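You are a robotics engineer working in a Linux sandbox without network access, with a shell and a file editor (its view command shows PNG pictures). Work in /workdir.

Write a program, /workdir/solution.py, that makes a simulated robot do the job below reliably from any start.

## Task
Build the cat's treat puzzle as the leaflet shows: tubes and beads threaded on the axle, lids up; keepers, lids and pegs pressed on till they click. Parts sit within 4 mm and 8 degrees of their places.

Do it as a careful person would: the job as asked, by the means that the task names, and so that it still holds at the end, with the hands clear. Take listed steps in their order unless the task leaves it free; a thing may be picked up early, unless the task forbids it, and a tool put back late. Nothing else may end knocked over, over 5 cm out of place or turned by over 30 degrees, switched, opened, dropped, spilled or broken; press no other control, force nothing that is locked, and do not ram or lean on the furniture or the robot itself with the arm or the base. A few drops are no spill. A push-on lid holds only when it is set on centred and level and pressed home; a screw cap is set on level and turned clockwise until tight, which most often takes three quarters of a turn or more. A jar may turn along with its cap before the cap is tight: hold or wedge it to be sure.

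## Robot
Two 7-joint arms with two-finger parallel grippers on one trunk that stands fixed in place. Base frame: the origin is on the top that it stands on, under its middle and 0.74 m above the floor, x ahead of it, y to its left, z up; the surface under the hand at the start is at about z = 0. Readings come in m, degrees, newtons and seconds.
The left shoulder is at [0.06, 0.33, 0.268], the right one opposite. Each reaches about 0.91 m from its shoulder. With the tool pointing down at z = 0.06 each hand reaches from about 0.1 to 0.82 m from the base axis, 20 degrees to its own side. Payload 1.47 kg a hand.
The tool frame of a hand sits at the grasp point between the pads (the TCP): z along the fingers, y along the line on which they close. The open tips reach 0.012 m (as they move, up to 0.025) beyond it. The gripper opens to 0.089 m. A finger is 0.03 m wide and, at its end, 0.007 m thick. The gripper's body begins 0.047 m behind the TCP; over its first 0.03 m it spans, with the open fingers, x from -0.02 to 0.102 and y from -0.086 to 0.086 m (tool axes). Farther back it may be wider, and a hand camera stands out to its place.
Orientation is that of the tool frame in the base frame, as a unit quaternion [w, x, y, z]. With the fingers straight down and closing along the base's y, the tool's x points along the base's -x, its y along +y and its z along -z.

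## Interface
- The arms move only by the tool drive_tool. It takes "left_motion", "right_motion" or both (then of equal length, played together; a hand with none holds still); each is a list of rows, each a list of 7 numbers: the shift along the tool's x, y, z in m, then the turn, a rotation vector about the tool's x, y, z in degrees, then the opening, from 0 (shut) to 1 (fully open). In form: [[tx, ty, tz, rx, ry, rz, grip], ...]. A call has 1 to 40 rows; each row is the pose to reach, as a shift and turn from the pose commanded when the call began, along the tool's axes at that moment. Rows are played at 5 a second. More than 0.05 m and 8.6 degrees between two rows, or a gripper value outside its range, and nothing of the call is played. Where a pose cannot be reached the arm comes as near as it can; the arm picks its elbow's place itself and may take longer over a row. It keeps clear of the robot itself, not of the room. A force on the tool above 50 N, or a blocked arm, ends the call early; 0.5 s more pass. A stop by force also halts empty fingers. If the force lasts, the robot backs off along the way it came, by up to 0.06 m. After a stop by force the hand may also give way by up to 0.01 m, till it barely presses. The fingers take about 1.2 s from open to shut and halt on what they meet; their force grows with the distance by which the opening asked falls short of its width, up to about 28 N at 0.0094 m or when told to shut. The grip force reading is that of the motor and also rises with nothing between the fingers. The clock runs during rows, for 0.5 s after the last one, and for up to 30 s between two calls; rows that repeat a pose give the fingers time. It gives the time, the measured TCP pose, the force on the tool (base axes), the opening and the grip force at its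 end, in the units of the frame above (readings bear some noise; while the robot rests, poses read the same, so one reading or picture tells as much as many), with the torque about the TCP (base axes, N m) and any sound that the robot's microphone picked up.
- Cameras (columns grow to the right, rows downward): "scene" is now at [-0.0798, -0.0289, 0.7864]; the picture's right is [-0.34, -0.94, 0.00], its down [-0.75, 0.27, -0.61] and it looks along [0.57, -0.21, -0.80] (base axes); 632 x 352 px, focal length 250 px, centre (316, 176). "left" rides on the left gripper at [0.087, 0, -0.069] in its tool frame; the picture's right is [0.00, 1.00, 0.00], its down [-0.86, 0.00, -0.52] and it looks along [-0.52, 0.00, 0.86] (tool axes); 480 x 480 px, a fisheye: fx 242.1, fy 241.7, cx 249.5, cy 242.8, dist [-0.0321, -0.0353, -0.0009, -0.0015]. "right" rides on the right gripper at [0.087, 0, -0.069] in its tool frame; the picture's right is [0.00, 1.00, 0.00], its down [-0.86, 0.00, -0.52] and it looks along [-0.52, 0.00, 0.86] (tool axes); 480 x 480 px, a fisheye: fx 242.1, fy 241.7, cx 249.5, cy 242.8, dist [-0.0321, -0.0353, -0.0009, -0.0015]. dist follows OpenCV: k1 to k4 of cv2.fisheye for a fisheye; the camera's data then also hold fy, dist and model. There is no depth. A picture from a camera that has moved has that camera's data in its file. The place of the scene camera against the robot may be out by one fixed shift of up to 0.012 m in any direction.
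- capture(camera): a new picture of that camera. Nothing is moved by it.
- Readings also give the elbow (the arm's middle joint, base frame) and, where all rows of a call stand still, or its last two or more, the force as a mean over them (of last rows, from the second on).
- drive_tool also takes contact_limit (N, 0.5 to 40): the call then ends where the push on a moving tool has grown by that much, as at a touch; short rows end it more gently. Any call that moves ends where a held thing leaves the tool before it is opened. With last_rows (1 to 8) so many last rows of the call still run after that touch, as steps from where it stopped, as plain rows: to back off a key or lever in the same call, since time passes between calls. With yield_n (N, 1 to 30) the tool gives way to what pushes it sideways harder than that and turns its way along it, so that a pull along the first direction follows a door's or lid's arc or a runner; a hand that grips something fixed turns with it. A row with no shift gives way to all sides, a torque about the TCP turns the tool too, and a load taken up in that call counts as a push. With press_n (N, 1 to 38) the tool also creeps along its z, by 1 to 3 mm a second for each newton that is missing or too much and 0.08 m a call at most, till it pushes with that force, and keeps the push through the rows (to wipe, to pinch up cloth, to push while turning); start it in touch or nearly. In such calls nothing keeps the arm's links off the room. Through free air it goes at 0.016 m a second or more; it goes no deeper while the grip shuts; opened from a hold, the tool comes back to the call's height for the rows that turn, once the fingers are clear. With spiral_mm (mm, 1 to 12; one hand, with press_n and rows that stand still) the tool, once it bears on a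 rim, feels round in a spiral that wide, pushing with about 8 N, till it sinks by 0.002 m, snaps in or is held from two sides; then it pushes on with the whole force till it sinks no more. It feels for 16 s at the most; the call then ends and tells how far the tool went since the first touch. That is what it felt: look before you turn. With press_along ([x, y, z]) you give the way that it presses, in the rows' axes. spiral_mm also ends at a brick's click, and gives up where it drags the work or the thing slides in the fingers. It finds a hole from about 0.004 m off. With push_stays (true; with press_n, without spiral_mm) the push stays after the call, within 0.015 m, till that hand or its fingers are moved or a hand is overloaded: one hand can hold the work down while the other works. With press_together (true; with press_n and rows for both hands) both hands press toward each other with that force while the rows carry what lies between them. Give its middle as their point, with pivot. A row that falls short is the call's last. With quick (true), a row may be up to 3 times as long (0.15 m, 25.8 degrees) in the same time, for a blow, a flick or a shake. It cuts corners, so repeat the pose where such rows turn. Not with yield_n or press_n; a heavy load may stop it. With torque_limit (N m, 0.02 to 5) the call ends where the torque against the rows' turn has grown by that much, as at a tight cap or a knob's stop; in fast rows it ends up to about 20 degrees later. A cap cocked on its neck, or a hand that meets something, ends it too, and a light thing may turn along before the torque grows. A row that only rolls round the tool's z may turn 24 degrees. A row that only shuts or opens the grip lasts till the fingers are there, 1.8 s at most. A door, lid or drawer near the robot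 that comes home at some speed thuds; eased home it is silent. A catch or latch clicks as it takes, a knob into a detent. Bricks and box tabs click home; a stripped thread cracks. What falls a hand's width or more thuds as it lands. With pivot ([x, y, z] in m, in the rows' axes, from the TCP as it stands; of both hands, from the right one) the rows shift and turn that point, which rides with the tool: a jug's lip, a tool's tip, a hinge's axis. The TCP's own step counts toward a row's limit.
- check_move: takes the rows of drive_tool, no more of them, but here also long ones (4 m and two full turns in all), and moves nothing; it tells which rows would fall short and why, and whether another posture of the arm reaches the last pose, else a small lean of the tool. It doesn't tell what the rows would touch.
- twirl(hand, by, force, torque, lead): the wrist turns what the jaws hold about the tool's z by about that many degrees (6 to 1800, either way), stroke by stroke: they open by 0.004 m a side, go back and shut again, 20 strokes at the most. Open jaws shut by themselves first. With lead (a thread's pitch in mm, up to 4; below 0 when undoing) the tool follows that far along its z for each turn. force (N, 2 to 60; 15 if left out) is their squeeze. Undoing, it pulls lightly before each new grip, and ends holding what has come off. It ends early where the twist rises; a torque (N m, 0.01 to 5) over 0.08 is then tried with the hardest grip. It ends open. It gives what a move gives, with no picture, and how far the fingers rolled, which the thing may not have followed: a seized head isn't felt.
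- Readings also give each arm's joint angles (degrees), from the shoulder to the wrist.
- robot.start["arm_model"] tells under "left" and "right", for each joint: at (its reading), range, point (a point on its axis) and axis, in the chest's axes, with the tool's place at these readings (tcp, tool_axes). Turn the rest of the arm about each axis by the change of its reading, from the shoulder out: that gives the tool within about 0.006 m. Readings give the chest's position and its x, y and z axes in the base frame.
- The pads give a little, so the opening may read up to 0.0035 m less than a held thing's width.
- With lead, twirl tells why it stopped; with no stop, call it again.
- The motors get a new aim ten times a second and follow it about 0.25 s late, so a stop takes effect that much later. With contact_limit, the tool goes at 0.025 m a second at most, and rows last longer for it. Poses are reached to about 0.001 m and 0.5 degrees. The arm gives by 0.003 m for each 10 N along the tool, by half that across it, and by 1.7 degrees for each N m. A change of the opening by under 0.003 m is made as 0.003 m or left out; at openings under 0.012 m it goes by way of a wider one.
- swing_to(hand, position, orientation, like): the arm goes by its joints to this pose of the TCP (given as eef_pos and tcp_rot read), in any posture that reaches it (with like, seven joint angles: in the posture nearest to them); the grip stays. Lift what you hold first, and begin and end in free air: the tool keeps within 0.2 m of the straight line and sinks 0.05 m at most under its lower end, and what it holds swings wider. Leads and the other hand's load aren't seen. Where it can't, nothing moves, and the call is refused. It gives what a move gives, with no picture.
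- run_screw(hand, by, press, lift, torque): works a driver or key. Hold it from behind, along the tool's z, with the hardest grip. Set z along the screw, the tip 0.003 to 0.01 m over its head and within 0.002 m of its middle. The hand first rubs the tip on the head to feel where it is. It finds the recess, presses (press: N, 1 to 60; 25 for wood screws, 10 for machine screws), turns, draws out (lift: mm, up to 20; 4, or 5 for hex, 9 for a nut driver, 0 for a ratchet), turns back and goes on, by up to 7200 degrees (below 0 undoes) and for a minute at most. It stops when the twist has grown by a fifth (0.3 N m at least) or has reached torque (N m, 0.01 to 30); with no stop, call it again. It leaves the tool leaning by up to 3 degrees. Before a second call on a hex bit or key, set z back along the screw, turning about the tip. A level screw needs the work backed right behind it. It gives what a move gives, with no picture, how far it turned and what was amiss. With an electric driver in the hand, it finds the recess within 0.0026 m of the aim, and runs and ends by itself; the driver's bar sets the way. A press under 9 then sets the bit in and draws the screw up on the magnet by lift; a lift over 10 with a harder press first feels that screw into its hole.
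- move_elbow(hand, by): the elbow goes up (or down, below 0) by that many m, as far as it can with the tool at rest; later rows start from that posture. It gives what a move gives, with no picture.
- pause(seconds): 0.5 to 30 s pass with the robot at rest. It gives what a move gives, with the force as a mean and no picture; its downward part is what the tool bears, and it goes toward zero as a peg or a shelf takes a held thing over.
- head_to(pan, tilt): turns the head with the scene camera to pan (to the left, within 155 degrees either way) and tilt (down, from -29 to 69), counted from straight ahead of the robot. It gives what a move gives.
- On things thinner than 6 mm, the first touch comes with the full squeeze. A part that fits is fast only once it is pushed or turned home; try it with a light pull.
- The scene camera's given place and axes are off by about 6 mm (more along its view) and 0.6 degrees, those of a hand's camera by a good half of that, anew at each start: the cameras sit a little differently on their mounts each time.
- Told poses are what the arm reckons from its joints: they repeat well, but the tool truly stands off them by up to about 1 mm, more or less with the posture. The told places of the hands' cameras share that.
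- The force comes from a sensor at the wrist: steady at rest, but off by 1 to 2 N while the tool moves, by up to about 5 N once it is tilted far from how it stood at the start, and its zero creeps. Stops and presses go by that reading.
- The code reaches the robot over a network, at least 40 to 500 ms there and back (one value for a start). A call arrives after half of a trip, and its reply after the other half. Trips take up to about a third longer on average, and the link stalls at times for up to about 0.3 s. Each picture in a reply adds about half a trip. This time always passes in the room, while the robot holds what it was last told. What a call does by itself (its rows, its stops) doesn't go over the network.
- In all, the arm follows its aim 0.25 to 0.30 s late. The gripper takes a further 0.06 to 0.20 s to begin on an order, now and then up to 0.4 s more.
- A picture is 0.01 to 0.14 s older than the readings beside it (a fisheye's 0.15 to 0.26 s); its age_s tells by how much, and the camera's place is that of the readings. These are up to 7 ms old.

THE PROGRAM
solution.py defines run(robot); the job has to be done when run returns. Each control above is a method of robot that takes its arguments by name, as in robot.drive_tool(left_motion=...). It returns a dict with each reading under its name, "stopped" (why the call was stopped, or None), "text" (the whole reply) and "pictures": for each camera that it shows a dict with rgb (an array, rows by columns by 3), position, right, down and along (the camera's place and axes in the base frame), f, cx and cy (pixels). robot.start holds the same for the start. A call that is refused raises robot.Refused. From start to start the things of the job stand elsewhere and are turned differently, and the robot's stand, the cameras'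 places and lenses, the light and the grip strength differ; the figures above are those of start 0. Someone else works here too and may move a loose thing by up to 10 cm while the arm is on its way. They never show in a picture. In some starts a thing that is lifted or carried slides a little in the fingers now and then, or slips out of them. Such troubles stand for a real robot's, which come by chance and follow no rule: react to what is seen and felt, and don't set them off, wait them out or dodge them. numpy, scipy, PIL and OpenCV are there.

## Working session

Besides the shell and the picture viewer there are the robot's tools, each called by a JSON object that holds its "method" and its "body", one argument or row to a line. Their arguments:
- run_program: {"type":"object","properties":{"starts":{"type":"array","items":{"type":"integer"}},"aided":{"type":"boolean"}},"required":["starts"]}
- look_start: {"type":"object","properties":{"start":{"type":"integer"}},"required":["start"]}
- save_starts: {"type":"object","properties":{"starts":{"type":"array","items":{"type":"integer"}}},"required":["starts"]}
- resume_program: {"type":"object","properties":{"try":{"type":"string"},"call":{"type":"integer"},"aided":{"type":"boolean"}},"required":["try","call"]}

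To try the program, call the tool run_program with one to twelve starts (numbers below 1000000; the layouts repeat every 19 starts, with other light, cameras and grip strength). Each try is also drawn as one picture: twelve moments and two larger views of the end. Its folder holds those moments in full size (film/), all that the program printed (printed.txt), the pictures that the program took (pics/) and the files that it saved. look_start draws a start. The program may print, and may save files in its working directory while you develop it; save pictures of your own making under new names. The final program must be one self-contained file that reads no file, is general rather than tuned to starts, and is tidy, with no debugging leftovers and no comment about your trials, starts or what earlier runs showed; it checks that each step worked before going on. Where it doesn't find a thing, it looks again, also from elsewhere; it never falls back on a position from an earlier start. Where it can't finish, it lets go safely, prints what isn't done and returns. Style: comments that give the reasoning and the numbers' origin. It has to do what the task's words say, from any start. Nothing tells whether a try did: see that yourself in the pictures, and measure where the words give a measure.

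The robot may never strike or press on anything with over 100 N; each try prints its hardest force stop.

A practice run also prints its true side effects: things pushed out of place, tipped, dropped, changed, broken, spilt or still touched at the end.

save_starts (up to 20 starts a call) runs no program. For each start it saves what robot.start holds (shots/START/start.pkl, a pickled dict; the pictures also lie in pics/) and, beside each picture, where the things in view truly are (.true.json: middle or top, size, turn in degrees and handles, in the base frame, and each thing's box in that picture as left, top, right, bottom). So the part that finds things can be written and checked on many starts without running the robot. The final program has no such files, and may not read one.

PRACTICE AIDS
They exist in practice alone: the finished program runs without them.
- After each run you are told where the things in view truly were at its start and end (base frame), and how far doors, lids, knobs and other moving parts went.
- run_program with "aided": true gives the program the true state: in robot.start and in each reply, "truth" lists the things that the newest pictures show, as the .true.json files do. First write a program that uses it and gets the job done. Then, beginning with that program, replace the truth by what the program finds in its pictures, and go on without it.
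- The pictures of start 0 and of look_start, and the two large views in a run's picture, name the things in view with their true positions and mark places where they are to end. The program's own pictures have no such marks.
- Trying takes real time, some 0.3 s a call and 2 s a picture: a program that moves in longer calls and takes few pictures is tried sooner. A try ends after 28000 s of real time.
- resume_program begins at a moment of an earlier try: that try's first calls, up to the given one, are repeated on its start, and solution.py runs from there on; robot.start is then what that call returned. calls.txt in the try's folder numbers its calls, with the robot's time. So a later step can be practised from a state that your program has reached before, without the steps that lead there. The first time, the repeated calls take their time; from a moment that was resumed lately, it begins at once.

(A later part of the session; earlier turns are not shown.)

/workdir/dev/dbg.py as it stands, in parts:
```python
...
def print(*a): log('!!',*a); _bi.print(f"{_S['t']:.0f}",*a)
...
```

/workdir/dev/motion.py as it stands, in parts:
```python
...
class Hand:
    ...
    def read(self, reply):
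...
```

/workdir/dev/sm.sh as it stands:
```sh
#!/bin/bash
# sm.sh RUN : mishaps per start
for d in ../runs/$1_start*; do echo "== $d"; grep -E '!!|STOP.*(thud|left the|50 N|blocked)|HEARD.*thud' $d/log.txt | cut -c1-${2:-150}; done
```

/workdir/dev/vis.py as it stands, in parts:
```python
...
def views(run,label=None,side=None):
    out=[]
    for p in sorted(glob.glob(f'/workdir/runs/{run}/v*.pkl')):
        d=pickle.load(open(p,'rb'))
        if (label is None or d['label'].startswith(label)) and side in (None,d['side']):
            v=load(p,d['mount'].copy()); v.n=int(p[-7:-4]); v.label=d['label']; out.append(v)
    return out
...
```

```bash
cd /workdir/dev; ./sm.sh 023; grep -n "STEP" ../runs/023_start22/log.txt | tail -5; tail -60 ../runs/023_start22/log.txt | cut -c1-190; cat t51.py t45.py vis.py
```

```text
== ../runs/023_start16
   405 c232    STOP stopped in row 2 (right hand): the arm was blocked (upper arm on somet None drive<follow<straighten<travel<pick<take_by<take<threa
   405 c232 !! thread_tube: the right arm was stopped on its way
   788 c464    STOP stopped in row 9 (right hand): the held thing left the tool; the comma None drive<follow<travel<carry_over<lower<click_home<fit_li
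   788 c464 !! fit_lid: the lid slipped out of the fingers
  1190 c683 !! The puzzle is built.
  1190 c683 !! end 683 calls 91 pics
== ../runs/023_start19
   393 c215    STOP stopped in row 19 (right hand): the arm was blocked (upper arm on some None drive<follow<travel<pick<take_by<take<thread_tube
   393 c215 !! thread_tube: the right arm was stopped on its way
   548 c306    STOP stopped in row 16 (right hand): the arm was blocked (upper arm on some None drive<follow<travel<pick<take_by<take<thread_tube
   548 c306 !! thread_tube: the right arm was stopped on its way
   759 c435 !! space_tubes: the purple tube is not to be seen on the axle
   760 c437 !! space_tubes: the purple tube is not to be seen on the axle
   762 c439 !! space_tubes: the purple tube is not to be seen on the axle
   764 c441 !! space_tubes: the purple tube is not to be seen on the axle
   765 c443 !! space_tubes: the purple tube is not to be seen on the axle
   767 c445 !! space_tubes: the purple tube is not to be seen on the axle
   771 c447 !! Not done: spacing the tubes, first keeper, second keeper, lid on the orange tube, lid on the green tube, lid on the purple tube, peg 1,
   771 c447 !! end 447 calls 69 pics
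== ../runs/023_start22
   389 c219    STOP stopped in row 20 (right hand): the arm was blocked (upper arm on some None drive<follow<travel<pick<take_by<take<thread_tube
   389 c219 !! thread_tube: the right arm was stopped on its way
   504 c293    STOP stopped in row 10 (right hand): the held thing left the tool; the comm None drive<follow<travel<thread<thread_bead
   504 c293 !! thread_bead: the bead slipped out of the fingers
   553 c324 !! thread_bead: the fingers didn't close on the bead
   804 c474 !! fit_keeper: the fingers met something on the way down to the keeper
   851 c495 !! fit_keeper: the fingers met something on the way down to the keeper
   896 c516 !! fit_keeper: the fingers met something on the way down to the keeper
   951 c540 !! fit_keeper: the fingers met something on the way down to the keeper
  1006 c564 !! fit_keeper: the fingers met something on the way down to the keeper
  1052 c585 !! fit_keeper: the fingers met something on the way down to the keeper
  1058 c587 !! Not done: first keeper, second keeper, lid on the orange tube, lid on the green tube, lid on the purple tube, peg 1, peg 2, peg 3, peg 
  1058 c587 !! end 587 calls 101 pics
== ../runs/023_start25
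   401 c203    STOP stopped in row 29 (right hand): the held thing left the tool; the comm None drive<follow<travel<thread<thread_bead
   401 c203 !! thread_bead: the bead slipped out of the fingers
   408 c205    STOP stopped in row 18 (right hand): the arm was blocked (upper arm on some None drive<follow<travel<sight_axle<thread_bead
   408 c205 !! thread_bead: the right arm was stopped on its way
   411 c207    STOP stopped in row 4 (right hand): the arm was blocked (upper arm on somet None drive<follow<straighten<travel<sight_axle<thread_bead
   411 c207 !! thread_bead: the right arm was stopped on its way
   413 c208    STOP stopped in row 3 (right hand): the arm was blocked (upper arm on somet None drive<follow<straighten<travel<sight_axle<thread_bead
   413 c208 !! thread_bead: the right arm was stopped on its way
   414 c209    STOP stopped in row 3 (right hand): the arm was blocked (upper arm on somet None drive<follow<straighten<travel<sight_axle<thread_bead
   414 c209 !! thread_bead: the right arm was stopped on its way
   415 c210    STOP stopped in row 3 (right hand): the arm was blocked (upper arm on somet None drive<follow<straighten<travel<sight_axle<thread_bead
   415 c210 !! thread_bead: the right arm was stopped on its way
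   438 c218 !! Not done: first bead, green tube, second bead, pushing the axle on, orange tube, centring the axle, letting go of the axle, hanging the
   438 c218 !! end 218 calls 38 pics
308:   739 c442 STEP 15 free_axle
310:   743 c444 STEP 16 hang_axle
337:   788 c465 STEP 17 space_tubes
343:   793 c468 STEP 18 fit_keeper 
446:  1052 c585 STEP 19 retire
   908 c523     find keeper 0.90 [-0.1  0.3 -0.8 -0.5] 0.89 [-0.1  0.3 -0.8 -0.6] 0.89 [-0.1  0.3 -0.7 -0.7]
   908 c523     find keeper#1 0.47 [-9.   3.4 15.3 11.7] 0.45 [-9.1  3.6 15.3 11.2] 0.41 [10.3  2.3 15.3 -2.9]
   908 c523     find keeper#2 0.82 [ 0.   1.1  3.3 -0.9] 0.81 [-0.1  1.1  3.3 -0.5] 0.80 [ 0.1  0.7  3.3 -2.1]
   908 c523     find keeper#3 0.52 [-0.1  0.3 -0.7 -0.9] 0.51 [-0.1  0.3 -0.7 -0.7] 0.51 [-0.1  0.3 -0.7 -0.7]
   908 c523    identified keeper [ 444.9 -564.7    8. ] 89
   923 c527   pic 89 r overlook<examine<find_again<stand_up<take<fit_keeper
   927 c531   pic 90 r overlook<examine<find_again<stand_up<take<fit_keeper
   927 c531     find keeper 0.99 [ 0.1  0.3 -0.8  0.1] 0.96 [ 0.1  0.3 -0.8  0.2] 0.96 [ 0.1  0.1 -0.8  0.2]
   927 c531     find keeper#1
   927 c531     find keeper#2 0.58 [-0.2  1.2  3.3 -0.2] 0.54 [-0.   0.6  3.3  1.5]
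   927 c531     find keeper#3 0.56 [ 0.1  0.1 -0.7  0.2] 0.56 [ 0.1  0.1 -0.7  0.2]
   927 c531    identified keeper [ 445.1 -564.7    8. ] 90
   943 c534    swing_to right None [  30.    0.  -59.  100.    0.   79. -119.]
   948 c538   pic 91 r pick<take_by<take<fit_keeper
   948 c538     fit check keeper d [-0.4  0.4  0. ] [ 0.   0.  -0.3] m 0.97 vs truth [-0.3  0.7 -0.8 -0.2]
   951 c540    STOP stopped in row 6 (right hand): the force on the tool changed by as muc None drive<touch<close_on<pick<take_by<take<fit_keeper
   951 c540     touch close_on<pick<take_by< short 10.1 [ 444.5 -565.    42.7] F [ 0.  -0.6  0.9]
   951 c540 !! fit_keeper: the fingers met something on the way down to the keeper
   959 c544   pic 92 r overlook<survey<find_again<stand_up<take<fit_keeper
   962 c547   pic 93 r overlook<survey<find_again<stand_up<take<fit_keeper
   962 c547     find keeper 0.89 [-0.   0.3 -0.8  0.3] 0.89 [-0.   0.3 -0.8  0.4] 0.87 [-0.   0.3 -0.8  0.2]
   962 c547     find keeper#1 0.49 [-9.6  3.3 15.3  8.6] 0.43 [10.3  2.  15.3 -0.3] 0.42 [-9.6  3.4 15.3  8.9]
   962 c547     find keeper#2 0.84 [-0.1  1.2  3.3 -0.3] 0.83 [-0.3  1.4  3.3 -0.4] 0.79 [-0.2  1.5  3.3 -0.9]
   962 c547     find keeper#3 0.52 [-0.   0.3 -0.7  0.4] 0.51 [-0.   0.3 -0.7  0.2] 0.50 [-0.1  0.3 -0.7  0.3]
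   962 c547    identified keeper [ 445.  -564.7    8. ] 90
   978 c551   pic 94 r overlook<examine<find_again<stand_up<take<fit_keeper
   983 c555   pic 95 r overlook<examine<find_again<stand_up<take<fit_keeper
   983 c555     find keeper 0.93 [-0.2  0.3 -0.8  0.2] 0.93 [-0.1  0.3 -0.8  0.2] 0.92 [-0.1  0.3 -0.8  0.2]
   983 c555     find keeper#1
   983 c555     find keeper#2 0.61 [ 0.1  0.8  3.3 -0.5] 0.59 [ 0.   0.8  3.3 -1. ]
   983 c555     find keeper#3 0.54 [-0.2  0.3 -0.7  0.2] 0.54 [-0.2  0.3 -0.7  0.2]
   983 c555    identified keeper [ 444.8 -564.7    8. ] 90
   998 c558    swing_to right None [   2.    0.  -31.  100.    0.   80. -119.]
  1002 c562   pic 96 r pick<take_by<take<fit_keeper
  1002 c562     fit check keeper d [0.  0.3 0. ] [ 0.   0.  -0.1] m 0.94 vs truth [-0.1  0.6 -0.8  0.1]
  1006 c564    STOP stopped in row 6 (right hand): the force on the tool changed by as muc None drive<touch<close_on<pick<take_by<take<fit_keeper
  1006 c564     touch close_on<pick<take_by< short 10.2 [ 445.  -564.2   42.7] F [-1.2 -0.4  1.8]
  1006 c564 !! fit_keeper: the fingers met something on the way down to the keeper
  1014 c568   pic 97 r overlook<survey<find_again<stand_up<take<fit_keeper
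  1017 c571   pic 98 r overlook<survey<find_again<stand_up<take<fit_keeper
  1017 c571     find keeper 0.91 [ 0.1  0.4 -0.8 -0.3] 0.91 [ 0.1  0.4 -0.8 -0.4] 0.90 [ 0.1  0.4 -0.8 -0.3]
  1017 c571     find keeper#1 0.45 [-9.1  2.7 15.3  9.5] 0.44 [10.5  2.4 15.3 -0.7] 0.40 [-10.4   1.5  15.3   1.1]
  1017 c571     find keeper#2 0.84 [-0.   1.   3.3 -0.5] 0.83 [ 0.   1.2  3.3 -0.9] 0.83 [ 0.   1.1  3.3 -0.6]
  1017 c571     find keeper#3 0.53 [ 0.1  0.4 -0.7 -0.3] 0.53 [ 0.1  0.4 -0.7 -0.4] 0.53 [ 0.1  0.4 -0.7 -0.3]
  1017 c571    identified keeper [ 445.1 -564.6    8. ] 90
  1032 c575   pic 99 r overlook<examine<find_again<stand_up<take<fit_keeper
  1037 c579   pic 100 r overlook<examine<find_again<stand_up<take<fit_keeper
  1037 c579     find keeper 0.96 [ 0.1  0.3 -0.8  0.2] 0.93 [ 0.1  0.2 -0.8  0.2] 0.93 [ 0.1  0.2 -0.8  0.1]
  1037 c579     find keeper#1
  1037 c579     find keeper#2 0.68 [-0.   0.8  3.3  1.1] 0.65 [-0.1  0.7  3.3  1.3]
  1037 c579     find keeper#3 0.54 [ 0.1  0.2 -0.7  0.2] 0.53 [ 0.1  0.2 -0.7  0.2]
  1037 c579    identified keeper [ 445.1 -564.7    8. ] 90
  1049 c583   pic 101 r pick<take_by<take<fit_keeper
  1049 c583     fit check keeper d [-0.6  0.   0. ] [ 0.   0.  -0.3] m 0.96 vs truth [-0.4  0.3 -0.8 -0.2]
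  1052 c585    STOP stopped in row 6 (right hand): the force on the tool changed by as muc None drive<touch<close_on<pick<take_by<take<fit_keeper
  1052 c585     touch close_on<pick<take_by< short 10.3 [ 446.1 -564.    42.8] F [0.1 0.  0.2]
  1052 c585 !! fit_keeper: the fingers met something on the way down to the keeper
  1052 c585 STEP 19 retire
  1058 c587 !! Not done: first keeper, second keeper, lid on the orange tube, lid on the green tube, lid on the purple tube, peg 1, peg 2, peg 3, peg 4, cup
  1058 c587 !! end 587 calls 101 pics
exec(open('vis.py').read())
import sys
run=sys.argv[1]; ns=[int(a) for a in sys.argv[2:]]
V={v.n:v for v in views(run)}
ims=[]
for n in ns:
    im=V[n].rgb.astype(np.uint8)[:,:,::-1].copy(); cv2.putText(im,f'{n} {V[n].label[:30]}',(5,18),0,0.5,(0,255,255),2); ims.append(im)
tile(ims,min(len(ims),3 if len(ims) in(5,6) else 4),'/workdir/v/a.png')
exec(open('vis.py').read())
import sys
ims=[]
for a in sys.argv[1:]:
    run,n,name=a.split(':'); part=[p for k,p in PARTS.items() if k.startswith(name)][0]
    if '_' not in run: run='018_start'+run
    v=[v for v in views(run) if v.n==int(n)][0]; screens(v)
    T=[tp(t) for t in v.truth if t['name']==KEY[part.name]]
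    q=min(T,key=lambda q:np.linalg.norm((q.p-v.eye.p)[:2]))
    q,m=part.check(v,q)
    ims.append(overlay(v,[(p,q) for p in part.patches],size=440,label=f'{run[-2:]} {v.n} {v.label[:10]} {m:.2f}'))
tile(ims,4,'/workdir/v/a.png')
import pickle,time,glob,json
exec(open('/workdir/dev/core.py').read()); exec(open('/workdir/dev/parts.py').read()); exec(open('/workdir/dev/motion.py').read())
np.set_printoptions(precision=4,suppress=True,linewidth=170)
def load(p,cal=None):
    d=pickle.load(open(p,'rb')); v=View(d['pic'],Pose(d['state']['p'],d['state']['R']),np.zeros(6) if cal is None else cal); v.state=d.get('state'); v.truth=d.get('truth'); v.d=d
    if v.state: v.hand=Pose(v.state['p'],v.state['R']); v.screens=[(hand_shape(v.state["w"]),v.hand,[OPEN_FINGERS])]
    return v
def plane(s,o,ex,ey,w,h,res):
    a,b=np.meshgrid(np.arange(-w/2,w/2,res),np.arange(-h/2,h/2,res))
    uv=s.project(np.array(o)+a[...,None]*np.array(ex)+b[...,None]*np.array(ey)).astype(np.float32)
    return cv2.remap(s.rgb,uv[...,0],uv[...,1],cv2.INTER_CUBIC).clip(0,255).astype(np.uint8)
def grid(im,w,h,res,step=0.005):
    im=im[:,:,::-1].copy(); o=im.copy()
    for k in range(-int(w/2/step),int(w/2/step)+1):
        x=int(round((k*step+w/2)/res)); cv2.line(o,(x,0),(x,im.shape[0]),(255,255,0) if k else (0,0,255),1)
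        if k%2==0:
            for q in(im,o): cv2.putText(q,str(int(round(k*step*1000))),(x+2,12),0,0.4,(0,0,255),1)
    for k in range(-int(h/2/step),int(h/2/step)+1):
        y=int(round((k*step+h/2)/res)); cv2.line(o,(0,y),(im.shape[1],y),(255,255,0) if k else (0,0,255),1)
        if k%2==0:
            for q in(im,o): cv2.putText(q,str(int(round(k*step*1000))),(2,y-2),0,0.4,(0,0,255),1)
    return cv2.addWeighted(im,0.7,o,0.3,0)
def tile(ims,cols,out=None):
    H=max(i.shape[0] for i in ims); W=max(i.shape[1] for i in ims)
    ims=[cv2.copyMakeBorder(i,0,H-i.shape[0],0,W-i.shape[1],0) for i in ims]
    while len(ims)%cols: ims.append(ims[0]*0)
    im=np.vstack([np.hstack(ims[i:i+cols]) for i in range(0,len(ims),cols)])
    if out: cv2.imwrite(out,im)
    return im
def overlay(v,items,size=600,edges=3,margin=12,label='',full=False):
    px=np.vstack([p.outline(v,q)[1] for p,q in items]+[np.zeros((0,2))])
    if len(px)==0 or full: px=np.array([[0,0],[479,479]]); margin=0
    lo,hi=px.min(0)-margin,px.max(0)+margin; c=(lo+hi)/2; s=size/max(hi-lo)
    M=np.array([[s,0,size/2-s*c[0]],[0,s,size/2-s*c[1]]])
    im=cv2.warpAffine(v.rgb,M,(size,size),flags=cv2.INTER_CUBIC).clip(0,255).astype(np.uint8)[:,:,::-1].copy()
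    T=lambda u:tuple(np.round((u*s+M[:,2])*8).astype(int))
    for p,q in items:
        for u in p.outline(v,q)[1]: cv2.circle(im,T(u),10,(255,0,255),-1,cv2.LINE_AA,3)
        if edges:
            for u in p.edges(v,q,edges)[1]: cv2.circle(im,T(u),8,(0,255,0),-1,cv2.LINE_AA,3)
    cv2.putText(im,label,(5,18),0,0.5,(0,255,255),2)
    return im
def views(run,label=None,side=None):
    out=[]
    for p in sorted(glob.glob(f'/workdir/runs/{run}/v*.pkl')):
        d=pickle.load(open(p,'rb'))
        if (label is None or d['label'].startswith(label)) and side in (None,d['side']):
            v=load(p,d['mount'].copy()); v.n=int(p[-7:-4]); v.label=d['label']; out.append(v)
    return out
def true(v,name): return [standing([*t['centre'][:2],t['foot_top_z'][0]],t['yaw']) for t in v.truth if name in t['name']]

def tp(t):
    n=t['name']
    if n=='axle': return standing(t['centre']-AXLE.line,wrap(t['yaw'],180))
    return standing([*t['centre'][:2],t['foot_top_z'][0]],t['yaw']-(90 if n=='upright' else 0))
KEY={'upright':'upright','keeper':'axle keeper','lid':'tube lid','peg':'maze peg','bead':'spacer bead','cup':'paw cup','axle':'axle','base':'cat puzzle base','green tube':'green treat tube','orange tube':'orange treat tube','purple tube':'purple treat tube'}
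def err(truth,part,pose):
    T=[tp(t) for t in truth if t['name']==KEY[part.name]]
    if not T: return None
    t=min(T,key=lambda t:np.linalg.norm(t.p-pose.p))
    return np.r_[(pose.p-t.p)*1000,wrap(pose.yaw-t.yaw,180) if part.period else 0].round(1)
def recal(run,side='right'):
    V=views(run,None,side); C=[v for v in V if v.label=='calibrate'][-5:]
    base=Pose(*C[-1].d['things'][0][1:3]); mount=np.zeros(6)
    for v in V: v.mount=mount
    def arrange(u):
        mount[:]=u[:6]*np.repeat([0.004,0.007],3)
        pose=base.nudged(np.r_[u[6:9]*(0.01,0.01,0.001),0,0,u[9]*0.05])
        return [(BASE.patches[0],v,pose) for v in C]+[(OPEN_FINGERS,v,v.hand) for v in C]
    arrange(fit(arrange,10,(14,8,4,2))[0]); return V
PARTS={p.name+('#%d'%i if i else ''):p for k in [BASE,UPRIGHT,KEEPER,LID,PEG,BEAD,CUP,ORANGE,GREEN,PURPLE,AXLE,TRAIN] for i,p in enumerate(k.attitudes)}; PARTS['upright#9']=UPENDED
def things(v,name): return [Pose(p,R) for n,p,R,k in v.d['things'] if n==name]
def screens(v):
    v.screens=v.screens[:1]+[(PARTS[n].solids,Pose(p,R),PARTS[n].patches) for n,p,R,k in v.d['things'][1:] if k and np.linalg.norm((p-v.eye.p)[:2])<0.25]
```

```bash
cd /workdir/dev; python t51.py 023_start22 95 96 100 101; sed -n 343,372p ../runs/023_start22/log.txt | cut -c1-170; ls ../runs/023_start22 | grep -v pkl; grep -n "drive_tool" ../runs/023_start22/calls.txt | sed -n 1,3p | cut -c1-200; sed -n 470,476p ../runs/023_start22/calls.txt | cut -c1-400
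```

```text
   793 c468 STEP 18 fit_keeper 
   800 c472   pic 76 r pick<take_by<take<fit_keeper
   800 c472     fit check keeper d [-1.1  0.3  0. ] [0.  0.  0.1] m 0.96 vs truth [-0.6  0.4 -0.8  0.5]
   804 c474    STOP stopped in row 6 (right hand): the force on the tool changed by as muc None drive<touch<close_on<pick<take_by<take<fit_keeper
   804 c474     touch close_on<pick<take_by< short 10.0 [ 444.9 -565.2   42.5] F [-0.8 -0.4  1.9]
   804 c474 !! fit_keeper: the fingers met something on the way down to the keeper
   812 c478   pic 77 r overlook<survey<find_again<stand_up<take<fit_keeper
   815 c481   pic 78 r overlook<survey<find_again<stand_up<take<fit_keeper
   815 c481     find keeper 0.92 [-0.1  0.  -0.8 -0.6] 0.91 [-0.1  0.  -0.8 -0.7] 0.91 [-0.1  0.  -0.8 -0.7]
   815 c481     find keeper#1 0.42 [10.4  1.8 15.3  0.8] 0.42 [-9.5  3.6 15.3 10.5]
   815 c481     find keeper#2 0.83 [ 0.   1.1  3.3 -1.1] 0.83 [-0.1  1.1  3.3 -0.9] 0.82 [-0.1  0.9  3.3 -1.1]
   815 c481     find keeper#3 0.54 [-0.1  0.  -0.7 -0.8] 0.53 [-0.1  0.  -0.7 -0.7] 0.53 [-0.1 -0.  -0.7 -0.8]
   815 c481    identified keeper [ 444.9 -565.     8. ] 89
   830 c485   pic 79 r overlook<examine<find_again<stand_up<take<fit_keeper
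   835 c489   pic 80 r overlook<examine<find_again<stand_up<take<fit_keeper
   835 c489     find keeper 0.94 [ 0.2  0.2 -0.8 -0. ] 0.89 [ 0.2  0.2 -0.8  0.1] 0.89 [ 0.2  0.2 -0.8  0.1]
   835 c489     find keeper#1
   835 c489     find keeper#2 0.65 [ 0.4  0.5  3.3 -0.2] 0.65 [ 0.4  0.5  3.3 -0.1]
   835 c489     find keeper#3 0.52 [ 0.2  0.2 -0.7  0.1] 0.52 [ 0.2  0.2 -0.7  0.2]
   835 c489    identified keeper [ 445.2 -564.8    8. ] 90
   848 c493   pic 81 r pick<take_by<take<fit_keeper
   848 c493     fit check keeper d [-0.6  0.3  0. ] [0.  0.  0.1] m 0.98 vs truth [-0.3  0.6 -0.8  0.1]
   851 c495    STOP stopped in row 6 (right hand): the force on the tool changed by as muc None drive<touch<close_on<pick<take_by<take<fit_keeper
   851 c495     touch close_on<pick<take_by< short 10.4 [ 444.6 -565.3   42.9] F [-0.7 -0.4  2.1]
   851 c495 !! fit_keeper: the fingers met something on the way down to the keeper
   859 c499   pic 82 r overlook<survey<find_again<stand_up<take<fit_keeper
   863 c502   pic 83 r overlook<survey<find_again<stand_up<take<fit_keeper
   863 c502     find keeper 0.93 [ 0.   0.1 -0.8 -0.3] 0.93 [ 0.   0.1 -0.8 -0.1] 0.93 [ 0.   0.1 -0.8 -0.1]
   863 c502     find keeper#1 0.45 [10.3  2.3 15.3 -2. ] 0.43 [-8.7  2.9 15.3  8.5] 0.42 [-10.4   0.8  15.3  -2.9]
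   863 c502     find keeper#2 0.82 [ 0.1  0.9  3.3 -1.1] 0.79 [ 0.1  1.2  3.3 -0.7] 0.78 [ 0.   1.3  3.3 -0.3]
calls.txt
film
film.png
log.txt
pics
printed.txt
solution.py
3:3 10.4 s drive_tool
6:6 14.8 s drive_tool
7:7 16.1 s drive_tool
470 799.2 s drive_tool
471 800.5 s pause
472 800.6 s capture
473 801.8 s drive_tool
474 803.7 s drive_tool
475 805.4 s drive_tool
476 810.5 s drive_tool
```

View /workdir/v/a.png

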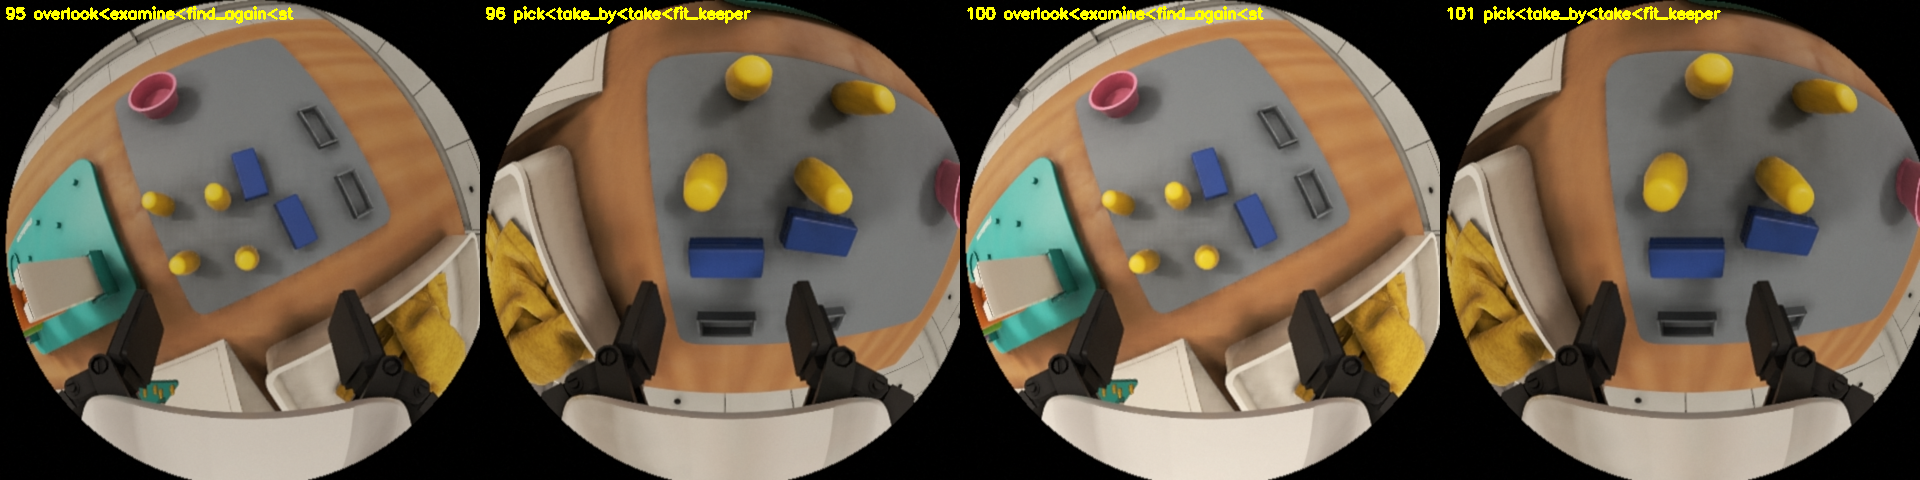

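```bash
cd /workdir/dev; grep -nE "truth (axle keeper|spacer bead|maze peg)|STEP|!!" ../runs/023_start22/log.txt | sed -n 1,70p | cut -c1-150; python - <<'E'
exec(open('vis.py').read())
V=views('023_start22')
for v in V:
    if v.n in (8,9,10,30,45,50,52,54,56,76): print(v.n,v.label[:30],[(np.round(p*1000).tolist(),k) for n,p,R,k in v.d['things'] if n.startswith('keeper')],[t['centre'] for t in v.truth if 'keeper' in t['name']])
E
```

```text
1:     0 c0 STEP 1 swing 
3:     3 c1 STEP 2 swing 
5:     7 c2 STEP 3 set_out right  
19:    66 c37 STEP 4 set_out left  
31:   116 c67 STEP 5 lay_out_bench
35:   132 c71 STEP 6 fit_upright
54:   169 c91 STEP 7 fit_upright
74:   204 c111 STEP 8 thread_tube purple tube 
90:   265 c138       truth maze peg [0.455, -0.458, 0.03] yaw 90.0 tilt 0
91:   265 c138       truth maze peg [0.495, -0.51, 0.03] yaw 90.0 tilt 0
123:   326 c183 STEP 9 thread_bead
134:   364 c204       truth spacer bead [0.346, 0.162, 0.065] yaw 10.0 tilt 90
147:   385 c218 STEP 10 thread_tube green tube 
149:   389 c219 !! thread_tube: the right arm was stopped on its way
152:   404 c226       truth spacer bead [0.335, 0.224, 0.063] yaw 10.0 tilt 90
190:   479 c277 STEP 11 thread_bead
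194:   483 c281       truth spacer bead [0.322, 0.3, 0.064] yaw 11.0 tilt 90
202:   504 c293 !! thread_bead: the bead slipped out of the fingers
207:   525 c305       truth spacer bead [0.564, -0.572, 0.017] yaw 81.0 tilt 90
222:   553 c324 !! thread_bead: the fingers didn't close on the bead
238:   598 c353       truth axle keeper [0.503, -0.546, 0.016] yaw 82.0 tilt 0
244:   617 c362       truth spacer bead [0.346, 0.163, 0.062] yaw -170.0 tilt 90
257:   637 c376 STEP 12 advance_axle
258:   641 c377 STEP 13 thread_tube orange tube 
263:   646 c381       truth spacer bead [0.341, 0.192, 0.062] yaw -167.0 tilt 91
272:   668 c392       truth spacer bead [0.322, 0.297, 0.063] yaw 10.0 tilt 90
295:   711 c423 STEP 14 centre_axle
308:   739 c442 STEP 15 free_axle
310:   743 c444 STEP 16 hang_axle
322:   777 c459       truth spacer bead [0.48, -0.206, 0.176] yaw 1.0 tilt 90
333:   788 c465       truth spacer bead [0.482, -0.283, 0.124] yaw -178.0 tilt 90
334:   788 c465       truth spacer bead [0.479, -0.207, 0.124] yaw 2.0 tilt 90
337:   788 c465 STEP 17 space_tubes
343:   793 c468 STEP 18 fit_keeper 
348:   804 c474 !! fit_keeper: the fingers met something on the way down to the keeper
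367:   851 c495 !! fit_keeper: the fingers met something on the way down to the keeper
386:   896 c516 !! fit_keeper: the fingers met something on the way down to the keeper
406:   951 c540 !! fit_keeper: the fingers met something on the way down to the keeper
426:  1006 c564 !! fit_keeper: the fingers met something on the way down to the keeper
445:  1052 c585 !! fit_keeper: the fingers met something on the way down to the keeper
446:  1052 c585 STEP 19 retire
447:  1058 c587 !! Not done: first keeper, second keeper, lid on the orange tube, lid on the green tube, lid on the purple tube, peg 1, peg 2, peg 3, 
448:  1058 c587 !! end 587 calls 101 pics
8 overlook<survey<set_out [([540.0, -560.0, 8.0], False), ([540.0, -560.0, 8.0], False)] [[0.445, -0.565, 0.016], [0.525, -0.565, 0.016]]
9 overlook<survey<set_out [([446.0, -565.0, 8.0], True), ([525.0, -565.0, 8.0], True)] [[0.445, -0.565, 0.016], [0.525, -0.565, 0.016]]
10 overlook<survey<set_out [([446.0, -565.0, 8.0], True), ([525.0, -565.0, 8.0], True)] [[0.445, -0.565, 0.016], [0.525, -0.565, 0.016]]
30 sight_axle<present_axle<thread [([446.0, -565.0, 8.0], True), ([525.0, -565.0, 8.0], True)] [[0.445, -0.565, 0.016], [0.525, -0.565, 0.016]]
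45 thread<thread_tube [([446.0, -565.0, 8.0], True), ([525.0, -565.0, 8.0], True)] [[0.445, -0.565, 0.016], [0.525, -0.565, 0.016]]
50 sight_axle<thread_bead [([446.0, -565.0, 8.0], True), ([525.0, -565.0, 8.0], True)] [[0.445, -0.565, 0.016], [0.525, -0.565, 0.016]]
52 overlook<survey<find_again<sta [([446.0, -565.0, 8.0], True), ([525.0, -565.0, 8.0], True)] [[0.445, -0.565, 0.016], [0.525, -0.565, 0.016]]
54 overlook<examine<find_again<st [([446.0, -565.0, 8.0], True), ([525.0, -565.0, 8.0], True)] [[0.445, -0.565, 0.016], [0.525, -0.565, 0.016]]
56 sight_axle<thread_bead [([446.0, -565.0, 8.0], True), ([525.0, -565.0, 8.0], True)] [[0.445, -0.565, 0.016], [0.524, -0.567, 0.016]]
76 pick<take_by<take<fit_keeper [([446.0, -565.0, 8.0], True), ([525.0, -565.0, 8.0], True)] [[0.445, -0.565, 0.016], [0.503, -0.546, 0.016]]
```

```bash
cd /workdir/dev; sed -n 196,256p ../runs/023_start22/log.txt | cut -c1-170; python t51.py 023_start22 54 55 56 57 58 59 60 61
```

```text
   488 c285     fit sight_axle axle d [-0.1 -0.1  0.4] [-0.2 -0.  -0. ] m 1.00 true z [0.059, 0.07] vs truth [-0.9  0.9  0.3  0.2] tip [340.9 190.3  63.7]
   496 c289   pic 48 r pick<take_by<take<thread_bead
   496 c289     fit check bead d [-0.9 -0.3  0. ] [0. 0. 0.] m 0.65 vs truth [-0.1 -0.2 -0.5  0. ]
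   500 c291     touch close_on<pick<take_by< short 0.7 [ 627.8 -645.    38.5] F [ 0.   1.4 -0.4]
   502 c292     grip 0.000 w 0.0189 F [ 0.   1.4 -0.4] J [ -14   40  -21  106  105   31 -120]
   504 c293    STOP stopped in row 10 (right hand): the held thing left the tool; the comm None drive<follow<travel<thread<thread_bead
   504 c293 !! thread_bead: the bead slipped out of the fingers
   514 c298   pic 49 r sight_axle<thread_bead
   518 c302   pic 50 r sight_axle<thread_bead
   518 c302     fit sight_axle axle d [ 0.2 -0.1 -0.2] [0.1 0.  0. ] m 1.00 true z [0.058, 0.07] vs truth [-0.7  0.8  0.1  0.2] tip [341.1 190.2  63.2]
   525 c305   pic 51 r overlook<survey<find_again<stand_up<take<thread_bead
   525 c305       truth spacer bead [0.564, -0.572, 0.017] yaw 81.0 tilt 90
   528 c308   pic 52 r overlook<survey<find_again<stand_up<take<thread_bead
   528 c308     find bead 0.66 tilt 90 [ 1.4 -0.5  0.5  0. ]
   528 c308     find bead#1 1.00 tilt 90 [ 0.3  0.   0.2 88.5]
   528 c308    identified bead#1 [ 564.3 -572.     8. ] 170
   535 c312   pic 53 r overlook<examine<find_again<stand_up<take<thread_bead
   540 c316   pic 54 r overlook<examine<find_again<stand_up<take<thread_bead
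   540 c316     find bead 0.41 tilt 90 [-0.7 -0.1  0.5  0. ] 0.41 tilt 90 [-0.7 -0.1  0.5  0. ]
   540 c316     find bead#1 1.00 tilt 90 [  0.3  -0.    0.2 -89.5] 1.00 tilt 90 [  0.3  -0.    0.2 -89.5]
   540 c316    identified bead#1 [ 564.3 -572.     8. ] -8
   546 c320   pic 55 r pick<take_by<take<thread_bead
   546 c320     fit check bead#1 d [-0.2  0.1  0. ] [ 0.   0.  -0.2] m 1.00 tilt 90 vs truth [  0.1   0.    0.2 -89.7]
   549 c322     touch close_on<pick<take_by< short -0.4 [ 557.3 -570.8   34.1] F [-0.1  0.2  0.4]
   551 c323     grip 0.000 w 0.0232 F [-0.1  0.2  0.4] J [-43  33  19 108 -15  41  -7]
   553 c324     grip 0.036 w 0.036 F [-0.1  0.3  0.3] J [-43  33  19 108 -15  41  -7]
   553 c324 !! thread_bead: the fingers didn't close on the bead
   562 c329   pic 56 r sight_axle<thread_bead
   567 c333   pic 57 r sight_axle<thread_bead
   567 c333     fit sight_axle axle d [-0.1  0.2 -0.6] [ 0.3  0.  -0. ] m 1.00 true z [0.058, 0.07] vs truth [-0.8  0.9 -0.5  0.2] tip [341.  190.3  62.1]
   575 c337   pic 58 r overlook<survey<find_again<stand_up<take<thread_bead
   578 c340   pic 59 r overlook<survey<find_again<stand_up<take<thread_bead
   578 c340     find bead 0.58 tilt 90 [0.2 0.5 0.5 0. ] 0.58 tilt 90 [0.2 0.5 0.5 0. ]
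   578 c340     find bead#1 1.00 tilt 90 [  0.4   0.3   0.2 -89.5] 1.00 tilt 90 [  0.4   0.3   0.2 -89.5]
   578 c340    identified bead#1 [ 564.4 -571.7    8. ] -8
   585 c344   pic 60 r overlook<examine<find_again<stand_up<take<thread_bead
   590 c348   pic 61 r overlook<examine<find_again<stand_up<take<thread_bead
   590 c348     find bead
   590 c348     find bead#1 1.00 tilt 90 [ 0.3  0.   0.2 89.5] 1.00 tilt 90 [ 0.3  0.   0.2 89.5]
   590 c348    identified bead#1 [ 564.3 -572.     8. ] -10
   596 c351    move_elbow right 0.024525440354412453 [-46.  28.  23. 108. -14.  48.  -7.]
   598 c353   pic 62 r pick<take_by<take<thread_bead
   598 c353       truth axle keeper [0.503, -0.546, 0.016] yaw 82.0 tilt 0
   598 c353     fit check bead#1 d [-0.3 -0.2  0. ] [0.  0.  0.9] m 1.00 tilt 90 vs truth [  0.   -0.2   0.2 -89.6]
   601 c355     touch close_on<pick<take_by< short -0.0 [ 556.6 -570.6   34.5] F [-0.2  0.1  0.2]
   603 c356     grip 0.000 w 0.0189 F [0.  0.  0.5] J [-45  33  21 108 -17  42  -6]
   616 c360    move_elbow right 0.03428484688300398 [ 40.  30.  22. 104. -14.  48. -32.]
   617 c362   pic 63 r thread<thread_bead
   617 c362       truth spacer bead [0.346, 0.163, 0.062] yaw -170.0 tilt 90
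   617 c362     load bead#1 slid [0. 0. 0.] refit [-0.2  1.6  1.3] m 1.00 tilt 90 vs truth [ -0.    0.2   0.1 -89.7]
   622 c365      steer [345.6 170.1  79.9] lag [-1.   0.6 -0.3] F [-0.1  0.   0.3] M [ 0.  -0.1  0. ] FL [ 0.7  0.3 -0.8]
   623 c366      steer [344.5 175.6  80. ] lag [-0.8 -0.  -0.4] F [-0.1 -0.2  0.3] M [ 0.2 -0.1  0. ] FL [ 0.5  0.1 -0.6]
   625 c367      steer [344.1 177.8  80.1] lag [-0.8  0.3 -0.5] F [-0.1  0.   0.3] M [-0.1 -0.1  0. ] FL [ 0.5  0.4 -0.4]
   626 c368      steer [343.6 180.5  80.3] lag [-0.7  0.  -0.7] F [0.1 0.1 0.3] M [-0.2  0.2  0.1] FL [ 0.5  0.2 -0.7]
   628 c369      steer [341.6 188.2  80. ] lag [-0.1 -0.2 -0.3] F [0.  0.  0.1] M [0.2 0.1 0. ] FL [ 0.7  0.3 -0.6]
   629 c370      steer [341.2 195.2  80. ] lag [-1.   0.3 -0.2] F [ 0.  -0.1  0.4] M [0.2 0.1 0. ] FL [ 0.7  0.3 -0.5]
   630 c371      steer [339.5 203.2  80.7] lag [-0.6 -0.2 -0.7] F [-0.1  0.   0.3] M [-0.1 -0.2  0.1] FL [ 0.6  0.4 -0.6]
   632 c372      steer [338.5 210.2  80.6] lag [-1.   0.2 -0.5] F [-0.1  0.   0.2] M [-0.1 -0.1  0.1] FL [ 0.5  0.3 -0.7]
   633 c373      steer [337.  217.5  80.4] lag [-0.9  0.4 -0.2] F [0.1 0.1 0.4] M [-0.2  0.2  0. ] FL [ 0.4  0.2 -0.7]
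   635 c374      steer [337.9 217.1  81.4] lag [-0.9  0.4 -1. ] F [-0.1 -0.1 -0.1] M [-0.1  0.1  0. ] FL [ 0.5  0.4 -0.6]
   636 c375     grip 0.030 w 0.0307 F [ 0.1 -0.1  0.3] J [ 46  39  21  90 -16  54 -28]
```

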